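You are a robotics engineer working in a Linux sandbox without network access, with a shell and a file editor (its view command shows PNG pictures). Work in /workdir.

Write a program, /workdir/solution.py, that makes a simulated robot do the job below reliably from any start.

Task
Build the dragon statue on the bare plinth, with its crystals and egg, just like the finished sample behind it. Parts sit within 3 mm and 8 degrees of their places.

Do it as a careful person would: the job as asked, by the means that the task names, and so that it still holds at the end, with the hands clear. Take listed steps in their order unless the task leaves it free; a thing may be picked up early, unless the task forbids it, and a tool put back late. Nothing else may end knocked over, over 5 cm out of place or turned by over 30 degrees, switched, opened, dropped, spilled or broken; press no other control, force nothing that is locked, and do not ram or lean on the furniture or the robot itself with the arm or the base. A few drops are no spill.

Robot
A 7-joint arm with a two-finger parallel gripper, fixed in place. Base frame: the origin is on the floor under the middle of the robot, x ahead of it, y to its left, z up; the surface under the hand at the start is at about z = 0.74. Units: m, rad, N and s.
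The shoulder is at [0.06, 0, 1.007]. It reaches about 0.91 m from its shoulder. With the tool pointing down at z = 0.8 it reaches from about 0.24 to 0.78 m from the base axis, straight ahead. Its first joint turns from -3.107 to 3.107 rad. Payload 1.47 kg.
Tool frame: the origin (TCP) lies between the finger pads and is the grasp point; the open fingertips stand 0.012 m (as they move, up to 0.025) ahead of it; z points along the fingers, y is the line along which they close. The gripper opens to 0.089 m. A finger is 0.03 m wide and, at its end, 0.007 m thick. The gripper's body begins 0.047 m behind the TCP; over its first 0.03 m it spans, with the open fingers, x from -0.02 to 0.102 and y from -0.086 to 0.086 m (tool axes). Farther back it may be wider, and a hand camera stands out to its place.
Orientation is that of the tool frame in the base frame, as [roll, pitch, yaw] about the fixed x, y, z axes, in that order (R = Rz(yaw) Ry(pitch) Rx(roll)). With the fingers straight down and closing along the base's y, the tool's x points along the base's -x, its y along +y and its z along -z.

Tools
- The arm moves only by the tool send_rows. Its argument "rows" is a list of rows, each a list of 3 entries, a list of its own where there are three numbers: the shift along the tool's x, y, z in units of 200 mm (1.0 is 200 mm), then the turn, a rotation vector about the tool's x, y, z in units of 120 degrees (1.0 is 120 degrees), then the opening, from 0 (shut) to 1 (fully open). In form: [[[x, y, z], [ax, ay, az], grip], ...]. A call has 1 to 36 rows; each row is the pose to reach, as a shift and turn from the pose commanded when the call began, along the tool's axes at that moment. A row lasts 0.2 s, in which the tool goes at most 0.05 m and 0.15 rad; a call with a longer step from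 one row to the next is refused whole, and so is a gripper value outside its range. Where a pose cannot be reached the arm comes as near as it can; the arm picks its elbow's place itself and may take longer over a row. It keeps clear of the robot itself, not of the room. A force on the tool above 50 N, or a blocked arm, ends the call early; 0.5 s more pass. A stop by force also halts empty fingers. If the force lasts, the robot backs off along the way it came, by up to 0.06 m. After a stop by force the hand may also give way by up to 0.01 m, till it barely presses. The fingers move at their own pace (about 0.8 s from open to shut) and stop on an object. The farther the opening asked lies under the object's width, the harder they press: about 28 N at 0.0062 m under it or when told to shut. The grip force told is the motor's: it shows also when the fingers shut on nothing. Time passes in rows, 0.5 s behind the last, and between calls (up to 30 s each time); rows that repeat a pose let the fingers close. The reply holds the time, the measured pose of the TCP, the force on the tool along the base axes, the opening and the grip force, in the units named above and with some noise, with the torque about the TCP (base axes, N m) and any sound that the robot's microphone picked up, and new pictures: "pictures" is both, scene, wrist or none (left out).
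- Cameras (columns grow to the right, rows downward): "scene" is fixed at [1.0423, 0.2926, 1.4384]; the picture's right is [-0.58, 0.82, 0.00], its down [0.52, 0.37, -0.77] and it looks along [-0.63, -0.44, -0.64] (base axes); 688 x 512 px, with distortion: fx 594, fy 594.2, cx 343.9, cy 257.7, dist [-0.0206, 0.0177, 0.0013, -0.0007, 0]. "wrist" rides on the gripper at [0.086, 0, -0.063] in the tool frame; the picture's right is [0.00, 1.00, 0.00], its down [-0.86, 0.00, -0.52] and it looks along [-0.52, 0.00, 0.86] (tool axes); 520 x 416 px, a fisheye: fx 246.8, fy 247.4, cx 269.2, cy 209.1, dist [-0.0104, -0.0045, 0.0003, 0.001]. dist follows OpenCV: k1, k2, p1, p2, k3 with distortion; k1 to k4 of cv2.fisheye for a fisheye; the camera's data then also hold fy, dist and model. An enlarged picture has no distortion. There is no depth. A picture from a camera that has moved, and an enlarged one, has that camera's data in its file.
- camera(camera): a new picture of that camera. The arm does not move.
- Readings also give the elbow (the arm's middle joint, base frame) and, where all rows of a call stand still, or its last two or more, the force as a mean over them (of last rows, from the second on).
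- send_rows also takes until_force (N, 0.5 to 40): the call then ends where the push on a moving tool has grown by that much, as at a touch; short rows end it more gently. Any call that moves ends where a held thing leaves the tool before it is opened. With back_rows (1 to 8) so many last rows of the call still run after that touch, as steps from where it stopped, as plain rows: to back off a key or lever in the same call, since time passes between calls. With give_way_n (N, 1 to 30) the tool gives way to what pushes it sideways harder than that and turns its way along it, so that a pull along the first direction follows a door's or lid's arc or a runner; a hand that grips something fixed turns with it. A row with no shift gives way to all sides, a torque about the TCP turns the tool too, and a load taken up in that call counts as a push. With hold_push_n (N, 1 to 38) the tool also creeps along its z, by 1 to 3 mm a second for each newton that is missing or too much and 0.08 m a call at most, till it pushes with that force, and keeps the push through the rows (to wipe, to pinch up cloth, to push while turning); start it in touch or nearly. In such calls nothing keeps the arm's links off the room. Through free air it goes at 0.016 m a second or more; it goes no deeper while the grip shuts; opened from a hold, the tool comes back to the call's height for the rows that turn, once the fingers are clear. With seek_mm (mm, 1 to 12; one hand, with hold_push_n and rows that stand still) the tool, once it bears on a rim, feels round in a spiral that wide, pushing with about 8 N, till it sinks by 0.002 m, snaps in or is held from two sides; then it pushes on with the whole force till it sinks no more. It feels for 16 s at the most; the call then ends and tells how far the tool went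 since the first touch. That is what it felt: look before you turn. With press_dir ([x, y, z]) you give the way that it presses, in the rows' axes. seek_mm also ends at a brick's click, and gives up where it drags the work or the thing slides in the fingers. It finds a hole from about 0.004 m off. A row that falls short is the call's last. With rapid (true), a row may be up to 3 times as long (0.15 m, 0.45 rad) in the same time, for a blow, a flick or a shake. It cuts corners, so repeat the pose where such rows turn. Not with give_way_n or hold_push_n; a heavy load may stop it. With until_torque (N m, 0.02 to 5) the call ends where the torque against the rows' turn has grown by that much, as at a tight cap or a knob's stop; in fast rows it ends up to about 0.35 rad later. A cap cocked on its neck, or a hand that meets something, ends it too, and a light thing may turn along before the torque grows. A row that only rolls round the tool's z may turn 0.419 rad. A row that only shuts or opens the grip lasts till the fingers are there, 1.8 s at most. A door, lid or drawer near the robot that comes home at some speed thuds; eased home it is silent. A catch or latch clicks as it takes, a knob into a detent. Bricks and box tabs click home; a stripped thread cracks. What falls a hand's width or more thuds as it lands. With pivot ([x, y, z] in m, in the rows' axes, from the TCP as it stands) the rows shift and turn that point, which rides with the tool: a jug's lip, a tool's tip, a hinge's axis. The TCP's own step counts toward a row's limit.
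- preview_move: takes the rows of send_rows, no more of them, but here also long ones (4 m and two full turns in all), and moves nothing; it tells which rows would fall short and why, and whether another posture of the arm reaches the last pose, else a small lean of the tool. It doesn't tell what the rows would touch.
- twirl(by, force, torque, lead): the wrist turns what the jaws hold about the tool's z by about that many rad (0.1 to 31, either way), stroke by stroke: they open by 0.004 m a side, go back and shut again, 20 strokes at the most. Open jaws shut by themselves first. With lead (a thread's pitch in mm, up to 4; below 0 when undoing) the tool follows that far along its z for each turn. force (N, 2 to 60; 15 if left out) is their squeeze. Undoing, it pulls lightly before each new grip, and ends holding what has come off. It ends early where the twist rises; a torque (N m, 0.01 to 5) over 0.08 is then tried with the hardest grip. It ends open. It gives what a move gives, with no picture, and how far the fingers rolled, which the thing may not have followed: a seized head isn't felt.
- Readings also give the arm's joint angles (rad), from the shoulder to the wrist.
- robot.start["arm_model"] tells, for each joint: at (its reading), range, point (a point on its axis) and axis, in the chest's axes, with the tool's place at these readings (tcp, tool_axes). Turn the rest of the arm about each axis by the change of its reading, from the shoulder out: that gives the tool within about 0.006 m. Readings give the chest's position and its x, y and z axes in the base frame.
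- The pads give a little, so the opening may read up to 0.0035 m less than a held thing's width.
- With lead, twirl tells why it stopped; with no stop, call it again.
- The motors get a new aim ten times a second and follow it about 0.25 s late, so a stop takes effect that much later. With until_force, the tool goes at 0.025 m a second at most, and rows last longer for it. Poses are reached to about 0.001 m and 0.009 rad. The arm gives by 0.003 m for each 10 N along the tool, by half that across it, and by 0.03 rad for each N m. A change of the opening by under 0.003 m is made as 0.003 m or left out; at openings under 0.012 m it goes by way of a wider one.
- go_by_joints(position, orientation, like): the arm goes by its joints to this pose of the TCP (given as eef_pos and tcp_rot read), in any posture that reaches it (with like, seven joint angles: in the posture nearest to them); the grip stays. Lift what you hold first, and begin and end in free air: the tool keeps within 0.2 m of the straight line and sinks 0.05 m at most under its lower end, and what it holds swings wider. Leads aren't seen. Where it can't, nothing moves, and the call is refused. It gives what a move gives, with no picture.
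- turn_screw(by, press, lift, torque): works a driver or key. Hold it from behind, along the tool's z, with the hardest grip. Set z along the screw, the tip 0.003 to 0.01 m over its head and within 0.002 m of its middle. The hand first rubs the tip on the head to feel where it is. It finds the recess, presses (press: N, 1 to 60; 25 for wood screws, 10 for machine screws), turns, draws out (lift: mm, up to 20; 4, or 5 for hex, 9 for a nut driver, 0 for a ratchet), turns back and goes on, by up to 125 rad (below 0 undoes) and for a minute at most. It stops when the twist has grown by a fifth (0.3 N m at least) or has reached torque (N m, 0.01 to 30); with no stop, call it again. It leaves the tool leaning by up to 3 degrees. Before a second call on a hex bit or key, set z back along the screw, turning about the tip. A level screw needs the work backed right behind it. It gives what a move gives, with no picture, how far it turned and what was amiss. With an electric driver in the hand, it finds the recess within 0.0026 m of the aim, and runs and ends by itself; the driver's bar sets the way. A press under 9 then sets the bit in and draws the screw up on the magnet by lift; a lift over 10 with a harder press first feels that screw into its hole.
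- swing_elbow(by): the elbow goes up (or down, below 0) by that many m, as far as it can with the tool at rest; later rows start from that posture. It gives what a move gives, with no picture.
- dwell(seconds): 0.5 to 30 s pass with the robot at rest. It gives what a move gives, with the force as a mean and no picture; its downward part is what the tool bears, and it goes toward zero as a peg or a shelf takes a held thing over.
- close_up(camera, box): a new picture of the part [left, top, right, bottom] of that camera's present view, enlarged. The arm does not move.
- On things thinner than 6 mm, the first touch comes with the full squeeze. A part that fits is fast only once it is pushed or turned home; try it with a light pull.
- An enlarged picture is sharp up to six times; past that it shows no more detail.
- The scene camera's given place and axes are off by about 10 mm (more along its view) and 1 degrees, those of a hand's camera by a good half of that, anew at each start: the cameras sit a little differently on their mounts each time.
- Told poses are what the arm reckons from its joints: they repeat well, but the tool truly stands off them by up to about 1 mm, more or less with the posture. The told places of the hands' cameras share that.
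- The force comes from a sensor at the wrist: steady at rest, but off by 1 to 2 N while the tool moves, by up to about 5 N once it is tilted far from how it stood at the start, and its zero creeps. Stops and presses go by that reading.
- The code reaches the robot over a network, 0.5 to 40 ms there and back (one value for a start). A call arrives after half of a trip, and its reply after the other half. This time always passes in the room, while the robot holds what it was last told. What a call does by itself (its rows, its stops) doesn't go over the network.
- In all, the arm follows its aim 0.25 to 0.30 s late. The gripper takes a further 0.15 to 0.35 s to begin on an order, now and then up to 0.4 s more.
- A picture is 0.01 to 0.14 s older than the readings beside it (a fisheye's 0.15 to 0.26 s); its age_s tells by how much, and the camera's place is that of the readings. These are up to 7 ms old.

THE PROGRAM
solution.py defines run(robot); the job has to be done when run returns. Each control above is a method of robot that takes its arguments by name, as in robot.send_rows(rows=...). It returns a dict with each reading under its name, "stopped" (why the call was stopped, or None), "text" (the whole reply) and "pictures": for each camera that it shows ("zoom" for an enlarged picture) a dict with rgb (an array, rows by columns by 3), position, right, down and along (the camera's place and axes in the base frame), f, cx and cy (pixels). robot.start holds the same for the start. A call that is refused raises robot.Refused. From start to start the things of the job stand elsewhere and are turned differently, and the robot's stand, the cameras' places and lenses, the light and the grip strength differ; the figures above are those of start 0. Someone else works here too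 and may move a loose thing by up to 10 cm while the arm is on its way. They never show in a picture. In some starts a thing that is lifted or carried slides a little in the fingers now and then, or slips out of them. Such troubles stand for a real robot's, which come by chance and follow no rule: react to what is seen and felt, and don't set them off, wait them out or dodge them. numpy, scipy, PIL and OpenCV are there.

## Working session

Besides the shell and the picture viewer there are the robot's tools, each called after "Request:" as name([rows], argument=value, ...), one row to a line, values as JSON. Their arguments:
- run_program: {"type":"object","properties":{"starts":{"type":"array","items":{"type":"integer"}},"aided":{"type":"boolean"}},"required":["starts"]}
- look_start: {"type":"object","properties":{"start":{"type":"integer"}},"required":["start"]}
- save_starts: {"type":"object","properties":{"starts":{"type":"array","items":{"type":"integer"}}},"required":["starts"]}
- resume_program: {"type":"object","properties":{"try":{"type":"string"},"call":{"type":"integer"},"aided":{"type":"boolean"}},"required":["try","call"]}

Start 0 reads:
t: 0.0
eef_pos: [0.4086, -0.2176, 1.0415]
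tcp_rot: [3.141, 0.0, 3.142]
ft_force: [0.0, 0.0, 0.0]
ft_torque: [0.0, 0.0, 0.0]
opening: 0.0889
gripper_force: 0.1
joint angles: [-0.716, -0.234, 0.14, 2.07, 0.033, 1.304, 2.553]
elbow: [0.0521, 0.017, 1.3041]
chest position: [-0.0001, -0.0, 1.0068]
chest axes: [[1.0, 0.0, 0.0], [0.0, 1.0, 0.0], [0.0, 0.0, 1.0]]
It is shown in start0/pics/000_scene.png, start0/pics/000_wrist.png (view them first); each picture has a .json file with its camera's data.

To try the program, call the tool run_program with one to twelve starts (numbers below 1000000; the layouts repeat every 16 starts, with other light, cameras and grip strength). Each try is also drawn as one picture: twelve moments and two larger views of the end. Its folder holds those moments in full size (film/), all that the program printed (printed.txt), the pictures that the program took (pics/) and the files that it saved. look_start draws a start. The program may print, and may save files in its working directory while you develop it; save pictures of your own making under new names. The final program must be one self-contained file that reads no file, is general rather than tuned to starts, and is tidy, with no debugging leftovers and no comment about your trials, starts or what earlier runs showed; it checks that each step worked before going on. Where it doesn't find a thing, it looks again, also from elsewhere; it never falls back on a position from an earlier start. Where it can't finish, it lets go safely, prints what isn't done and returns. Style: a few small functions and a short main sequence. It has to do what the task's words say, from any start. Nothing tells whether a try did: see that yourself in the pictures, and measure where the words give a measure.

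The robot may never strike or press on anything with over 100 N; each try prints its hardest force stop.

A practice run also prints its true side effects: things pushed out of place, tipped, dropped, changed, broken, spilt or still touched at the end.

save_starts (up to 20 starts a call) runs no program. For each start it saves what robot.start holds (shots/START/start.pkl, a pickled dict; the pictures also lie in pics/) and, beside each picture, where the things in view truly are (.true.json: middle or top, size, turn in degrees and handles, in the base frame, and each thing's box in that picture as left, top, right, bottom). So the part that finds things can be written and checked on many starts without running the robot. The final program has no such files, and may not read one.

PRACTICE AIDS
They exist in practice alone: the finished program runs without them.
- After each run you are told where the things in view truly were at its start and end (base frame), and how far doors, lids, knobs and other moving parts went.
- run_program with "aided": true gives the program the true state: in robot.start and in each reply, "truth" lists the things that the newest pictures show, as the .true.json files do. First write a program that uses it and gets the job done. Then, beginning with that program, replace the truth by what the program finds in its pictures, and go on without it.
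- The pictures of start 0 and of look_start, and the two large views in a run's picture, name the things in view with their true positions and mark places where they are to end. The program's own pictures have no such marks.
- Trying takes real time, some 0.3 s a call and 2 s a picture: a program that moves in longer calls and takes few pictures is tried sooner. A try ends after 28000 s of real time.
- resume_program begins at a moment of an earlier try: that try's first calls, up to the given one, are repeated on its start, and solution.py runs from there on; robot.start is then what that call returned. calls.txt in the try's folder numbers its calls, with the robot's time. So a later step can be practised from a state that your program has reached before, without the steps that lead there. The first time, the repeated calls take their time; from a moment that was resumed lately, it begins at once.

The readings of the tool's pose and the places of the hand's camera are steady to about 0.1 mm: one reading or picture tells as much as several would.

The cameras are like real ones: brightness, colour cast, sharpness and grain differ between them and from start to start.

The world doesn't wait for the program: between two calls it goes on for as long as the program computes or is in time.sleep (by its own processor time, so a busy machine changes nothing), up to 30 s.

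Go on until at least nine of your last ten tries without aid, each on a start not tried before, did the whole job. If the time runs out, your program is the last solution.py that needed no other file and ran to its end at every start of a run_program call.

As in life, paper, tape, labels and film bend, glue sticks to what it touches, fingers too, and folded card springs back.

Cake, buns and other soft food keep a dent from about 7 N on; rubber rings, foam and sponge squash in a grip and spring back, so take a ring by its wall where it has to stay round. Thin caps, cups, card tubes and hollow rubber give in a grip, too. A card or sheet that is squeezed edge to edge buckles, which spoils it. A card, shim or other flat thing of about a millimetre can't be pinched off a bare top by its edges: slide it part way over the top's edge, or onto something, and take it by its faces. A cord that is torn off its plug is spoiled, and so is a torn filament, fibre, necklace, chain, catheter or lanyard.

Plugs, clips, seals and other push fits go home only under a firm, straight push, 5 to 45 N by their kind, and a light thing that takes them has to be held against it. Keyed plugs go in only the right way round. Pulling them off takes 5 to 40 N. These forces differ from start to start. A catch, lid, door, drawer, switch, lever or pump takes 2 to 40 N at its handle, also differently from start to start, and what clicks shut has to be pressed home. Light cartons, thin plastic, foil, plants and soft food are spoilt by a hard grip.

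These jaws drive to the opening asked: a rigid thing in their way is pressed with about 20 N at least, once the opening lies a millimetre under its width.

```bash
cd /workdir; ls -laR . | head -50; cat start0/pics/*.json; nproc; free -g; python3 -c "import cv2, scipy, numpy; print(cv2.__version__, scipy.__version__, numpy.__version__)"
```

```text
.:
total 16
drwxr-xr-x  4 agent agent 4096 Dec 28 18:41 .
drwxr-xr-x 22 root  root  4096 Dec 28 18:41 ..
drwxr-xr-x  2 agent agent 4096 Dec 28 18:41 pics
drwxr-xr-x  3 agent agent 4096 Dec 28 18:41 start0

./pics:
total 8
drwxr-xr-x 2 agent agent 4096 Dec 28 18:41 .
drwxr-xr-x 4 agent agent 4096 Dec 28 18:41 ..

./start0:
total 12
drwxr-xr-x 3 agent agent 4096 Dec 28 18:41 .
drwxr-xr-x 4 agent agent 4096 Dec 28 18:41 ..
drwxr-xr-x 2 agent agent 4096 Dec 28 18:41 pics

./start0/pics:
total 944
drwxr-xr-x 2 agent agent   4096 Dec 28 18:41 .
drwxr-xr-x 3 agent agent   4096 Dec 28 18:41 ..
-rw-r--r-- 1 agent agent    277 Jan  1  1970 000_scene.json
-rw-r--r-- 1 agent agent 583672 Jan  1  1970 000_scene.png
-rw-r--r-- 1 agent agent    272 Jan  1  1970 000_wrist.json
-rw-r--r-- 1 agent agent 360666 Jan  1  1970 000_wrist.png
{"position": [1.0423, 0.2926, 1.4384], "right": [-0.5776, 0.8163, 0.0], "down": [0.5231, 0.3701, -0.7678], "along": [-0.6267, -0.4434, -0.6407], "f": 594.0, "cx": 343.9, "cy": 257.7, "fy": 594.2, "dist": [-0.0206, 0.0177, 0.0013, -0.0007, 0], "model": "radial", "age_s": 0.116}{"position": [0.3214, -0.2175, 1.1042], "right": [0.001, 1.0, 0.0003], "down": [0.8562, -0.0011, 0.5167], "along": [0.5167, -0.0003, -0.8562], "f": 246.8, "cx": 269.2, "cy": 209.1, "fy": 247.4, "dist": [-0.0104, -0.0045, 0.0003, 0.001], "model": "fisheye", "age_s": 0.165}2
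               total        used        free      shared  buff/cache   available
Mem:               3           0           3           0           0           3
Swap:              0           0           0
4.12.0 1.16.1 2.3.5
```

View /workdir/start0/pics/000_scene.png

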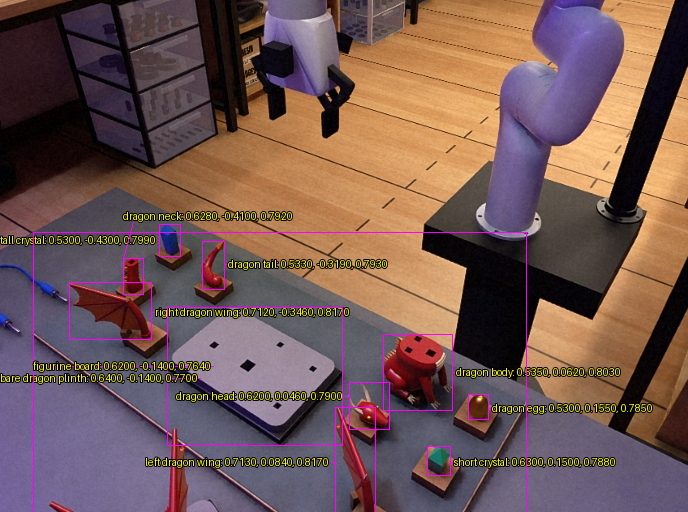

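View /workdir/start0/pics/000_wrist.png

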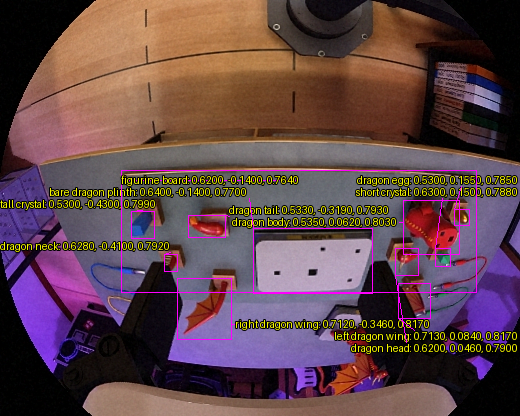

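Request:
save_starts(starts=[0,1,2,3,4,5,6,7,8,9,10,11,12,13,14,15])

```text
shots/0: start.pkl, pics/000_scene.true.json, pics/000_wrist.true.json
shots/1: start.pkl, pics/000_scene.true.json, pics/000_wrist.true.json
shots/2: start.pkl, pics/000_scene.true.json, pics/000_wrist.true.json
shots/3: start.pkl, pics/000_scene.true.json, pics/000_wrist.true.json
shots/4: start.pkl, pics/000_scene.true.json, pics/000_wrist.true.json
shots/5: start.pkl, pics/000_scene.true.json, pics/000_wrist.true.json
shots/6: start.pkl, pics/000_scene.true.json, pics/000_wrist.true.json
shots/7: start.pkl, pics/000_scene.true.json, pics/000_wrist.true.json
shots/8: start.pkl, pics/000_scene.true.json, pics/000_wrist.true.json
shots/9: start.pkl, pics/000_scene.true.json, pics/000_wrist.true.json
shots/10: start.pkl, pics/000_scene.true.json, pics/000_wrist.true.json
shots/11: start.pkl, pics/000_scene.true.json, pics/000_wrist.true.json
shots/12: start.pkl, pics/000_scene.true.json, pics/000_wrist.true.json
shots/13: start.pkl, pics/000_scene.true.json, pics/000_wrist.true.json
shots/14: start.pkl, pics/000_scene.true.json, pics/000_wrist.true.json
shots/15: start.pkl, pics/000_scene.true.json, pics/000_wrist.true.json
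```

Request:
look_start(start=1)

```text
t: 0.0
eef_pos: [0.3897, -0.0677, 1.0708]
tcp_rot: [-3.141, 0.0, -3.142]
ft_force: [0.0, 0.0, 0.0]
ft_torque: [0.0, 0.0, 0.0]
opening: 0.0888
gripper_force: 0.1
joint angles: [-1.682, -1.054, 0.84, 2.129, 0.728, 1.805, 2.164]
elbow: [0.1259, 0.2321, 1.1821]
chest position: [-0.0001, -0.0001, 1.0071]
chest axes: [[1.0, -0.0002, 0.0], [0.0002, 1.0, 0.0], [0.0, 0.0, 1.0]]
pictures: runs/002_start1/pics/000_scene.png, runs/002_start1/pics/000_wrist.png
```

```bash
cd /workdir; ls -R shots/0 runs; cat shots/0/pics/000_scene.true.json; echo; cat shots/0/pics/000_wrist.true.json; python3 -c "
import pickle
d=pickle.load(open('shots/0/start.pkl','rb'))
for k,v in d.items():
    if k=='pictures':
        for c,p in v.items(): print(c,{a:(b if a!='rgb' else b.shape) for a,b in p.items()})
    else: print(k,v)
"
```

```text
runs:
002_start1

runs/002_start1:
pics

runs/002_start1/pics:
000_scene.json
000_scene.png
000_wrist.json
000_wrist.png

shots/0:
pics
start.pkl

shots/0/pics:
000_scene.json
000_scene.png
000_scene.true.json
000_wrist.json
000_wrist.png
000_wrist.true.json
{"time_s": 0.0, "things": [{"name": "dragon body", "centre": [0.535, 0.062, 0.803], "size": [0.09, 0.078, 0.089], "yaw": -90.0, "tilt": 0, "foot_top_z": [0.759, 0.848], "box": [383, 334, 452, 410]}, {"name": "dragon tail", "centre": [0.533, -0.319, 0.793], "size": [0.058, 0.06, 0.069], "yaw": -90.0, "tilt": 0, "foot_top_z": [0.759, 0.828], "box": [202, 241, 224, 289]}, {"name": "tall crystal", "centre": [0.53, -0.43, 0.799], "size": [0.019, 0.019, 0.074], "yaw": -90.0, "tilt": 0, "foot_top_z": [0.762, 0.836], "box": [159, 224, 180, 256]}, {"name": "short crystal", "centre": [0.63, 0.15, 0.788], "size": [0.019, 0.019, 0.052], "yaw": -90.0, "tilt": 0, "foot_top_z":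 [0.762, 0.814], "box": [427, 446, 450, 475]}, {"name": "dragon egg", "centre": [0.53, 0.155, 0.785], "size": [0.026, 0.026, 0.046], "yaw": -90.0, "tilt": 0, "foot_top_z": [0.762, 0.807], "box": [468, 394, 488, 419]}, {"name": "right dragon wing", "centre": [0.712, -0.346, 0.817], "size": [0.089, 0.06, 0.113], "yaw": -90.0, "tilt": 0, "foot_top_z": [0.761, 0.874], "box": [69, 282, 151, 339]}, {"name": "left dragon wing", "centre": [0.713, 0.084, 0.817], "size": [0.089, 0.06, 0.113], "yaw": -90.0, "tilt": 0, "foot_top_z": [0.761, 0.874], "box": [335, 407, 375, 518]}, {"name": "dragon neck", "centre": [0.628, -0.41, 0.792], "size": [0.03, 0.024, 0.063], "yaw": 0.0, "tilt": 0, "foot_top_z": [0.761, 0.824], "box": [123, 258, 143, 294]}, {"name": "dragon head", "centre": [0.62, 0.046, 0.79], "size": [0.053, 0.03, 0.057], "yaw": -90.0, "tilt": 0, "foot_top_z": [0.762, 0.819], "box": [349, 382, 389, 429]}, {"name": "bare dragon plinth", "centre": [0.64, -0.14, 0.77], "size": [0.214, 0.14, 0.028], "yaw": -90.0, "tilt": 0, "foot_top_z": [0.756, 0.784], "box": [167, 307, 342, 445]}, {"name": "figurine board", "centre": [0.62, -0.14, 0.764], "size": [0.68, 0.32, 0.048], "yaw": -90.0, "tilt": 0, "foot_top_z": [0.74, 0.788], "box": [33, 232, 526, 517]}]}
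{"time_s": 0.0, "things": [{"name": "dragon body", "centre": [0.535, 0.062, 0.803], "size": [0.09, 0.078, 0.089], "yaw": -90.0, "tilt": 0, "foot_top_z": [0.759, 0.848], "box": [403, 200, 459, 254]}, {"name": "dragon tail", "centre": [0.533, -0.319, 0.793], "size": [0.058, 0.06, 0.069], "yaw": -90.0, "tilt": 0, "foot_top_z": [0.759, 0.828], "box": [188, 215, 225, 237]}, {"name": "tall crystal", "centre": [0.53, -0.43, 0.799], "size": [0.019, 0.019, 0.074], "yaw": -90.0, "tilt": 0, "foot_top_z": [0.762, 0.836], "box": [131, 211, 154, 238]}, {"name": "short crystal", "centre": [0.63, 0.15, 0.788], "size": [0.019, 0.019, 0.052], "yaw": -90.0, "tilt": 0, "foot_top_z": [0.762, 0.814], "box": [435, 248, 450, 266]}, {"name": "dragon egg", "centre": [0.53, 0.155, 0.785], "size": [0.026, 0.026, 0.046], "yaw": -90.0, "tilt": 0, "foot_top_z": [0.762, 0.807], "box": [454, 209, 469, 225]}, {"name": "right dragon wing", "centre": [0.712, -0.346, 0.817], "size": [0.089, 0.06, 0.113], "yaw": -90.0, "tilt": 0, "foot_top_z": [0.761, 0.874], "box": [177, 278, 231, 339]}, {"name": "left dragon wing", "centre": [0.713, 0.084, 0.817], "size": [0.089, 0.06, 0.113], "yaw": -90.0, "tilt": 0, "foot_top_z": [0.761, 0.874], "box": [398, 283, 430, 318]}, {"name": "dragon neck", "centre": [0.628, -0.41, 0.792], "size": [0.03, 0.024, 0.063], "yaw": 0.0, "tilt": 0, "foot_top_z": [0.761, 0.824], "box": [164, 254, 177, 271]}, {"name": "dragon head", "centre": [0.62, 0.046, 0.79], "size": [0.053, 0.03, 0.057], "yaw": -90.0, "tilt": 0, "foot_top_z": [0.762, 0.819], "box": [395, 248, 418, 275]}, {"name": "bare dragon plinth", "centre": [0.64, -0.14, 0.77], "size": [0.214, 0.14, 0.028], "yaw": -90.0, "tilt": 0, "foot_top_z": [0.756, 0.784], "box": [253, 228, 372, 293]}, {"name": "figurine board", "centre": [0.62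, -0.14, 0.764], "size": [0.68, 0.32, 0.048], "yaw": -90.0, "tilt": 0, "foot_top_z": [0.74, 0.788], "box": [121, 170, 476, 292]}]}stopped None
text t: 0.0
eef_pos: [0.4086, -0.2176, 1.0415]
tcp_rot: [3.141, 0.0, 3.142]
ft_force: [0.0, 0.0, 0.0]
ft_torque: [0.0, 0.0, 0.0]
opening: 0.0889
gripper_force: 0.1
joint angles: [-0.716, -0.234, 0.14, 2.07, 0.033, 1.304, 2.553]
elbow: [0.0521, 0.017, 1.3041]
chest position: [-0.0001, -0.0, 1.0068]
chest axes: [[1.0, 0.0, 0.0], [0.0, 1.0, 0.0], [0.0, 0.0, 1.0]]
t 0.0
eef_pos [0.4086, -0.2176, 1.0415]
tcp_rot [3.141, 0.0, 3.142]
ft_force [0.0, 0.0, 0.0]
ft_torque [0.0, 0.0, 0.0]
opening 0.0889
gripper_force 0.1
joint angles [-0.716, -0.234, 0.14, 2.07, 0.033, 1.304, 2.553]
elbow [0.0521, 0.017, 1.3041]
chest position [-0.0001, -0.0, 1.0068]
chest axes [[1.0, 0.0, 0.0], [0.0, 1.0, 0.0], [0.0, 0.0, 1.0]]
scene {'position': array([1.0423, 0.2926, 1.4384]), 'right': array([-0.5776,  0.8163,  0.    ]), 'down': array([ 0.5231,  0.3701, -0.7678]), 'along': array([-0.6267, -0.4434, -0.6407]), 'f': 594.0, 'cx': 343.9, 'cy': 257.7, 'fy': 594.2, 'dist': array([-0.0206,  0.0177,  0.0013, -0.0007,  0.    ]), 'model': 'radial', 'age_s': 0.116, 'rgb': (512, 688, 3)}
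wrist {'position': array([ 0.3214, -0.2175,  1.1042]), 'right': array([1.e-03, 1.e+00, 3.e-04]), 'down': array([ 0.8562, -0.0011,  0.5167]), 'along': array([ 5.167e-01, -3.000e-04, -8.562e-01]), 'f': 246.8, 'cx': 269.2, 'cy': 209.1, 'fy': 247.4, 'dist': array([-0.0104, -0.0045,  0.0003,  0.001 ]), 'model': 'fisheye', 'age_s': 0.165, 'rgb': (416, 520, 3)}
arm_model {'at': [-0.71489, -0.23335, 0.13963, 2.06996, 0.03403, 1.30324, 2.55411], 'range': [[-3.05433, 3.05433], [-2.02458, 2.05949], [-3.05433, 3.05433], [-0.05236, 3.15905], [-3.05433, 3.05433], [-1.65806, 3.10669], [-3.05433, 3.05433]], 'point': [[0.06, 0.0, 0.0], [0.06, 0.0, 0.0], [0.0088, 0.0444, 0.2851], [0.0518, 0.0168, 0.2971], [0.3451, -0.1756, 0.2812], [0.3451, -0.1756, 0.2812], [0.4084, -0.2177, 0.1842]], 'axis': [[0.0, 0.0, 1.0], [0.6556, 0.7551, 0.0], [-0.1747, 0.1516, 0.9729], [0.547, 0.8365, -0.0322], [0.8024, -0.5349, -0.2646], [0.5548, 0.832, 0.0006], [0.0002, 0.0006, -1.0]], 'slides': [False, False, False, False, False, False, False], 'tcp': [0.4084, -0.2176, 0.0344], 'tool_axes': [[-1.0, 0.0006, -0.0002], [0.0006, 1.0, 0.0006], [0.0002, 0.0006, -1.0]]}
```

View /workdir/runs/002_start1/pics/000_scene.png

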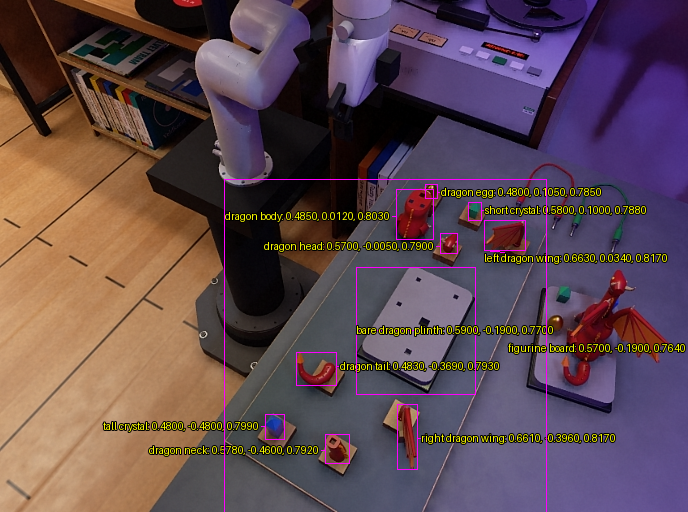

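View /workdir/runs/002_start1/pics/000_wrist.png

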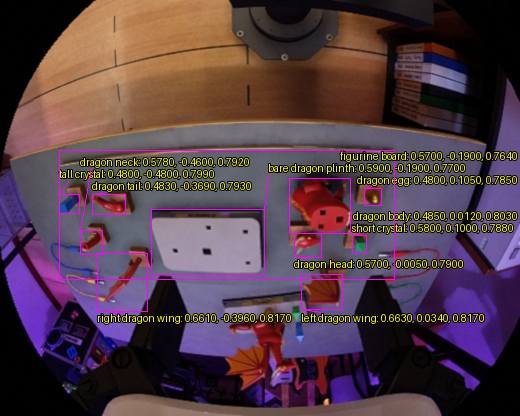

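```bash
cd /workdir; python3 -c "
import json,pickle,numpy as np
for s in range(16):
    th={}
    for c in ('scene','wrist'):
        for t in json.load(open(f'shots/{s}/pics/000_{c}.true.json'))['things']: th[t['name']]=t
    d=pickle.load(open(f'shots/{s}/start.pkl','rb'))
    b=th['figurine board']
    print(s,'board',b['centre'],b['yaw'],b['size'],'eef',d['eef_pos'],'cam',d['pictures']['scene']['position'], d['chest position'])
    a=np.radians(b['yaw']+90);R=np.array([[np.cos(a),-np.sin(a),0],[np.sin(a),np.cos(a),0],[0,0,1]])
    for n,t in sorted(th.items()):
        print('    %-22s'%n,np.round(R.T@(np.array(t['centre'])-b['centre']),3),t['yaw']-b['yaw'],t['size'],t['foot_top_z'])
"
```

```text
0 board [0.62, -0.14, 0.764] -90.0 [0.68, 0.32, 0.048] eef [0.4086, -0.2176, 1.0415] cam [1.0423 0.2926 1.4384] [-0.0001, -0.0, 1.0068]
    bare dragon plinth     [0.02  0.    0.006] 0.0 [0.214, 0.14, 0.028] [0.756, 0.784]
    dragon body            [-0.085  0.202  0.039] 0.0 [0.09, 0.078, 0.089] [0.759, 0.848]
    dragon egg             [-0.09   0.295  0.021] 0.0 [0.026, 0.026, 0.046] [0.762, 0.807]
    dragon head            [0.    0.186 0.026] 0.0 [0.053, 0.03, 0.057] [0.762, 0.819]
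    dragon neck            [ 0.008 -0.27   0.028] 90.0 [0.03, 0.024, 0.063] [0.761, 0.824]
    dragon tail            [-0.087 -0.179  0.029] 0.0 [0.058, 0.06, 0.069] [0.759, 0.828]
    figurine board         [0. 0. 0.] 0.0 [0.68, 0.32, 0.048] [0.74, 0.788]
    left dragon wing       [0.093 0.224 0.053] 0.0 [0.089, 0.06, 0.113] [0.761, 0.874]
    right dragon wing      [ 0.092 -0.206  0.053] 0.0 [0.089, 0.06, 0.113] [0.761, 0.874]
    short crystal          [0.01  0.29  0.024] 0.0 [0.019, 0.019, 0.052] [0.762, 0.814]
    tall crystal           [-0.09  -0.29   0.035] 0.0 [0.019, 0.019, 0.074] [0.762, 0.836]
1 board [0.57, -0.19, 0.764] -90.0 [0.68, 0.32, 0.048] eef [0.3897, -0.0677, 1.0708] cam [ 0.6976 -0.6551  1.5923] [-0.0001, -0.0001, 1.0071]
    bare dragon plinth     [0.02  0.    0.006] 0.0 [0.214, 0.14, 0.028] [0.756, 0.784]
    dragon body            [-0.085  0.202  0.039] 0.0 [0.09, 0.078, 0.089] [0.759, 0.848]
    dragon egg             [-0.09   0.295  0.021] 0.0 [0.026, 0.026, 0.046] [0.762, 0.807]
    dragon head            [0.    0.185 0.026] 0.0 [0.053, 0.03, 0.057] [0.762, 0.819]
    dragon neck            [ 0.008 -0.27   0.028] 90.0 [0.03, 0.024, 0.063] [0.761, 0.824]
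    dragon tail            [-0.087 -0.179  0.029] 0.0 [0.058, 0.06, 0.069] [0.759, 0.828]
    figurine board         [0. 0. 0.] 0.0 [0.68, 0.32, 0.048] [0.74, 0.788]
    left dragon wing       [0.093 0.224 0.053] 0.0 [0.089, 0.06, 0.113] [0.761, 0.874]
    right dragon wing      [ 0.091 -0.206  0.053] 0.0 [0.089, 0.06, 0.113] [0.761, 0.874]
    short crystal          [0.01  0.29  0.024] 0.0 [0.019, 0.019, 0.052] [0.762, 0.814]
    tall crystal           [-0.09  -0.29   0.035] 0.0 [0.019, 0.019, 0.074] [0.762, 0.836]
2 board [0.62, -0.19, 0.764] -90.0 [0.68, 0.32, 0.048] eef [0.4335, -0.1119, 1.0291] cam [ 0.9395 -0.4851  1.6006] [-0.0001, 0.0001, 1.0071]
    bare dragon plinth     [0.02  0.    0.006] 0.0 [0.214, 0.14, 0.028] [0.756, 0.784]
    dragon body            [-0.085  0.202  0.039] 0.0 [0.09, 0.078, 0.089] [0.759, 0.848]
    dragon egg             [-0.09   0.295  0.021] 0.0 [0.026, 0.026, 0.046] [0.762, 0.807]
    dragon head            [0.    0.185 0.026] 0.0 [0.053, 0.03, 0.057] [0.762, 0.819]
    dragon neck            [ 0.008 -0.27   0.028] 90.0 [0.03, 0.024, 0.063] [0.761, 0.824]
    dragon tail            [-0.087 -0.179  0.029] 0.0 [0.058, 0.06, 0.069] [0.759, 0.828]
    figurine board         [0. 0. 0.] 0.0 [0.68, 0.32, 0.048] [0.74, 0.788]
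    left dragon wing       [0.093 0.224 0.053] 0.0 [0.089, 0.06, 0.113] [0.761, 0.874]
    right dragon wing      [ 0.091 -0.206  0.053] 0.0 [0.089, 0.06, 0.113] [0.761, 0.874]
    short crystal          [0.01  0.29  0.024] 0.0 [0.019, 0.019, 0.052] [0.762, 0.814]
    tall crystal           [-0.09  -0.29   0.035] 0.0 [0.019, 0.019, 0.074] [0.762, 0.836]
3 board [0.57, -0.09, 0.764] -90.0 [0.68, 0.32, 0.048] eef [0.4508, -0.2356, 1.0734] cam [0.6781 0.4383 1.5514] [-0.0001, 0.0002, 1.0069]
    bare dragon plinth     [0.02  0.    0.006] 0.0 [0.214, 0.14, 0.028] [0.756, 0.784]
    dragon body            [-0.085  0.202  0.039] 0.0 [0.09, 0.078, 0.089] [0.759, 0.848]
    dragon egg             [-0.09   0.295  0.021] 0.0 [0.026, 0.026, 0.046] [0.762, 0.807]
    dragon head            [0.    0.185 0.026] 0.0 [0.053, 0.03, 0.057] [0.762, 0.819]
    dragon neck            [ 0.008 -0.27   0.028] 90.0 [0.03, 0.024, 0.063] [0.761, 0.824]
    dragon tail            [-0.087 -0.179  0.029] 0.0 [0.058, 0.06, 0.069] [0.759, 0.828]
    figurine board         [0. 0. 0.] 0.0 [0.68, 0.32, 0.048] [0.74, 0.788]
    left dragon wing       [0.094 0.224 0.053] 0.0 [0.089, 0.06, 0.113] [0.761, 0.874]
    right dragon wing      [ 0.091 -0.206  0.053] 0.0 [0.089, 0.06, 0.113] [0.761, 0.874]
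    short crystal          [0.01  0.29  0.024] 0.0 [0.019, 0.019, 0.052] [0.762, 0.814]
    tall crystal           [-0.09  -0.29   0.035] 0.0 [0.019, 0.019, 0.074] [0.762, 0.836]
4 board [0.52, -0.14, 0.764] -90.0 [0.68, 0.32, 0.048] eef [0.3872, -0.254, 1.0531] cam [0.1371 0.4527 1.4894] [-0.0, 0.0001, 1.007]
    bare dragon plinth     [0.02  0.    0.006] 0.0 [0.214, 0.14, 0.028] [0.756, 0.784]
    dragon body            [-0.085  0.202  0.039] 0.0 [0.09, 0.078, 0.089] [0.759, 0.848]
    dragon egg             [-0.09   0.295  0.021] 0.0 [0.026, 0.026, 0.046] [0.762, 0.807]
    dragon head            [0.    0.186 0.026] 0.0 [0.053, 0.03, 0.057] [0.762, 0.819]
    dragon neck            [ 0.008 -0.27   0.028] 90.0 [0.03, 0.024, 0.063] [0.761, 0.824]
    dragon tail            [-0.087 -0.179  0.029] 0.0 [0.058, 0.06, 0.069] [0.759, 0.828]
    figurine board         [0. 0. 0.] 0.0 [0.68, 0.32, 0.048] [0.74, 0.788]
    left dragon wing       [0.094 0.224 0.053] 0.0 [0.089, 0.06, 0.113] [0.761, 0.874]
    right dragon wing      [ 0.091 -0.206  0.053] 0.0 [0.089, 0.06, 0.113] [0.761, 0.874]
    short crystal          [0.01  0.29  0.024] 0.0 [0.019, 0.019, 0.052] [0.762, 0.814]
    tall crystal           [-0.09  -0.29   0.035] 0.0 [0.019, 0.019, 0.074] [0.762, 0.836]
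5 board [0.62, -0.19, 0.764] -90.0 [0.68, 0.32, 0.048] eef [0.4458, -0.2942, 1.0063] cam [0.437  0.5419 1.3953] [0.0001, -0.0001, 1.0071]
    bare dragon plinth     [0.02  0.    0.006] 0.0 [0.214, 0.14, 0.028] [0.756, 0.784]
    dragon body            [-0.085  0.202  0.039] 0.0 [0.09, 0.078, 0.089] [0.759, 0.848]
    dragon egg             [-0.09   0.295  0.021] 0.0 [0.026, 0.026, 0.046] [0.762, 0.807]
    dragon head            [0.    0.185 0.026] 0.0 [0.053, 0.03, 0.057] [0.762, 0.819]
    dragon neck            [ 0.008 -0.27   0.028] 90.0 [0.03, 0.024, 0.063] [0.761, 0.824]
    dragon tail            [-0.087 -0.179  0.029] 0.0 [0.058, 0.06, 0.069] [0.759, 0.828]
    figurine board         [0. 0. 0.] 0.0 [0.68, 0.32, 0.048] [0.74, 0.788]
    left dragon wing       [0.093 0.224 0.053] 0.0 [0.089, 0.06, 0.113] [0.761, 0.874]
    right dragon wing      [ 0.091 -0.206  0.053] 0.0 [0.089, 0.06, 0.113] [0.761, 0.874]
    short crystal          [0.01  0.29  0.024] 0.0 [0.019, 0.019, 0.052] [0.762, 0.814]
    tall crystal           [-0.09  -0.29   0.035] 0.0 [0.019, 0.019, 0.074] [0.762, 0.836]Traceback (most recent call last):
  File "<string>", line 8, in <module>
    b=th['figurine board']
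      ~~^^^^^^^^^^^^^^^^^^
KeyError: 'figurine board'
```

```bash
cd /workdir; mkdir -p v; python3 -c "
import cv2,numpy as np
ims=[cv2.imread(f'shots/{s}/pics/000_scene.png') for s in range(16)]
for k in range(2):
    g=np.vstack([np.hstack(ims[k*8+r*3:k*8+min(r*3+3,8)]+([np.zeros_like(ims[0])] if r==2 else [])) for r in range(3)])
    cv2.imwrite(f'v/scenes{k}.png',g)
"
```

```text
(no output)
```

```bash
cd /workdir; python3 -c "
import json,pickle,numpy as np
for s in range(16):
    th={}
    for c in ('scene','wrist'):
        for t in json.load(open(f'shots/{s}/pics/000_{c}.true.json'))['things']: th[t['name']]=t
    d=pickle.load(open(f'shots/{s}/start.pkl','rb'))
    b=th['bare dragon plinth']
    print(s,'plinth',b['centre'],b['yaw'],'eef',d['eef_pos'],d['tcp_rot'],'cam',d['pictures']['scene']['position'], len(th))
    a=np.radians(b['yaw']+90);R=np.array([[np.cos(a),-np.sin(a),0],[np.sin(a),np.cos(a),0],[0,0,1]])
    print('   ',' '.join('%s(%d,%d,%d|%g)'%(n.replace('dragon','').replace(' ','')[:6],*np.round(1000*R.T@(np.array(t['centre'])-b['centre'])),t['yaw']-b['yaw']) for n,t in sorted(th.items())))
"
```

```text
0 plinth [0.64, -0.14, 0.77] -90.0 eef [0.4086, -0.2176, 1.0415] [3.141, 0.0, 3.142] cam [1.0423 0.2926 1.4384] 11
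    barepl(0,0,0|0) body(-105,202,33|0) egg(-110,295,15|0) head(-20,186,20|0) neck(-12,-270,22|90) tail(-107,-179,23|0) figuri(-20,0,-6|0) leftwi(73,224,47|0) rightw(72,-206,47|0) shortc(-10,290,18|0) tallcr(-110,-290,29|0)
1 plinth [0.59, -0.19, 0.77] -90.0 eef [0.3897, -0.0677, 1.0708] [-3.141, 0.0, -3.142] cam [ 0.6976 -0.6551  1.5923] 11
    barepl(0,0,0|0) body(-105,202,33|0) egg(-110,295,15|0) head(-20,185,20|0) neck(-12,-270,22|90) tail(-107,-179,23|0) figuri(-20,0,-6|0) leftwi(73,224,47|0) rightw(71,-206,47|0) shortc(-10,290,18|0) tallcr(-110,-290,29|0)
2 plinth [0.64, -0.19, 0.77] -90.0 eef [0.4335, -0.1119, 1.0291] [-3.141, 0.0, -3.142] cam [ 0.9395 -0.4851  1.6006] 11
    barepl(0,0,0|0) body(-105,202,33|0) egg(-110,295,15|0) head(-20,185,20|0) neck(-12,-270,22|90) tail(-107,-179,23|0) figuri(-20,0,-6|0) leftwi(73,224,47|0) rightw(71,-206,47|0) shortc(-10,290,18|0) tallcr(-110,-290,29|0)
3 plinth [0.59, -0.09, 0.77] -90.0 eef [0.4508, -0.2356, 1.0734] [3.14, 0.0, 3.14] cam [0.6781 0.4383 1.5514] 11
    barepl(0,0,0|0) body(-105,202,33|0) egg(-110,295,15|0) head(-20,185,20|0) neck(-12,-270,22|90) tail(-107,-179,23|0) figuri(-20,0,-6|0) leftwi(74,224,47|0) rightw(71,-206,47|0) shortc(-10,290,18|0) tallcr(-110,-290,29|0)
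4 plinth [0.54, -0.14, 0.77] -90.0 eef [0.3872, -0.254, 1.0531] [-3.14, 0.0, 3.141] cam [0.1371 0.4527 1.4894] 11
    barepl(0,0,0|0) body(-105,202,33|0) egg(-110,295,15|0) head(-20,186,20|0) neck(-12,-270,22|90) tail(-107,-179,23|0) figuri(-20,0,-6|0) leftwi(74,224,47|0) rightw(71,-206,47|0) shortc(-10,290,18|0) tallcr(-110,-290,29|0)
5 plinth [0.64, -0.19, 0.77] -90.0 eef [0.4458, -0.2942, 1.0063] [-3.141, 0.002, -3.141] cam [0.437  0.5419 1.3953] 11
    barepl(0,0,0|0) body(-105,202,33|0) egg(-110,295,15|0) head(-20,185,20|0) neck(-12,-270,22|90) tail(-107,-179,23|0) figuri(-20,0,-6|0) leftwi(73,224,47|0) rightw(71,-206,47|0) shortc(-10,290,18|0) tallcr(-110,-290,29|0)Traceback (most recent call last):
  File "<string>", line 8, in <module>
    b=th['bare dragon plinth']
      ~~^^^^^^^^^^^^^^^^^^^^^^
KeyError: 'bare dragon plinth'
```

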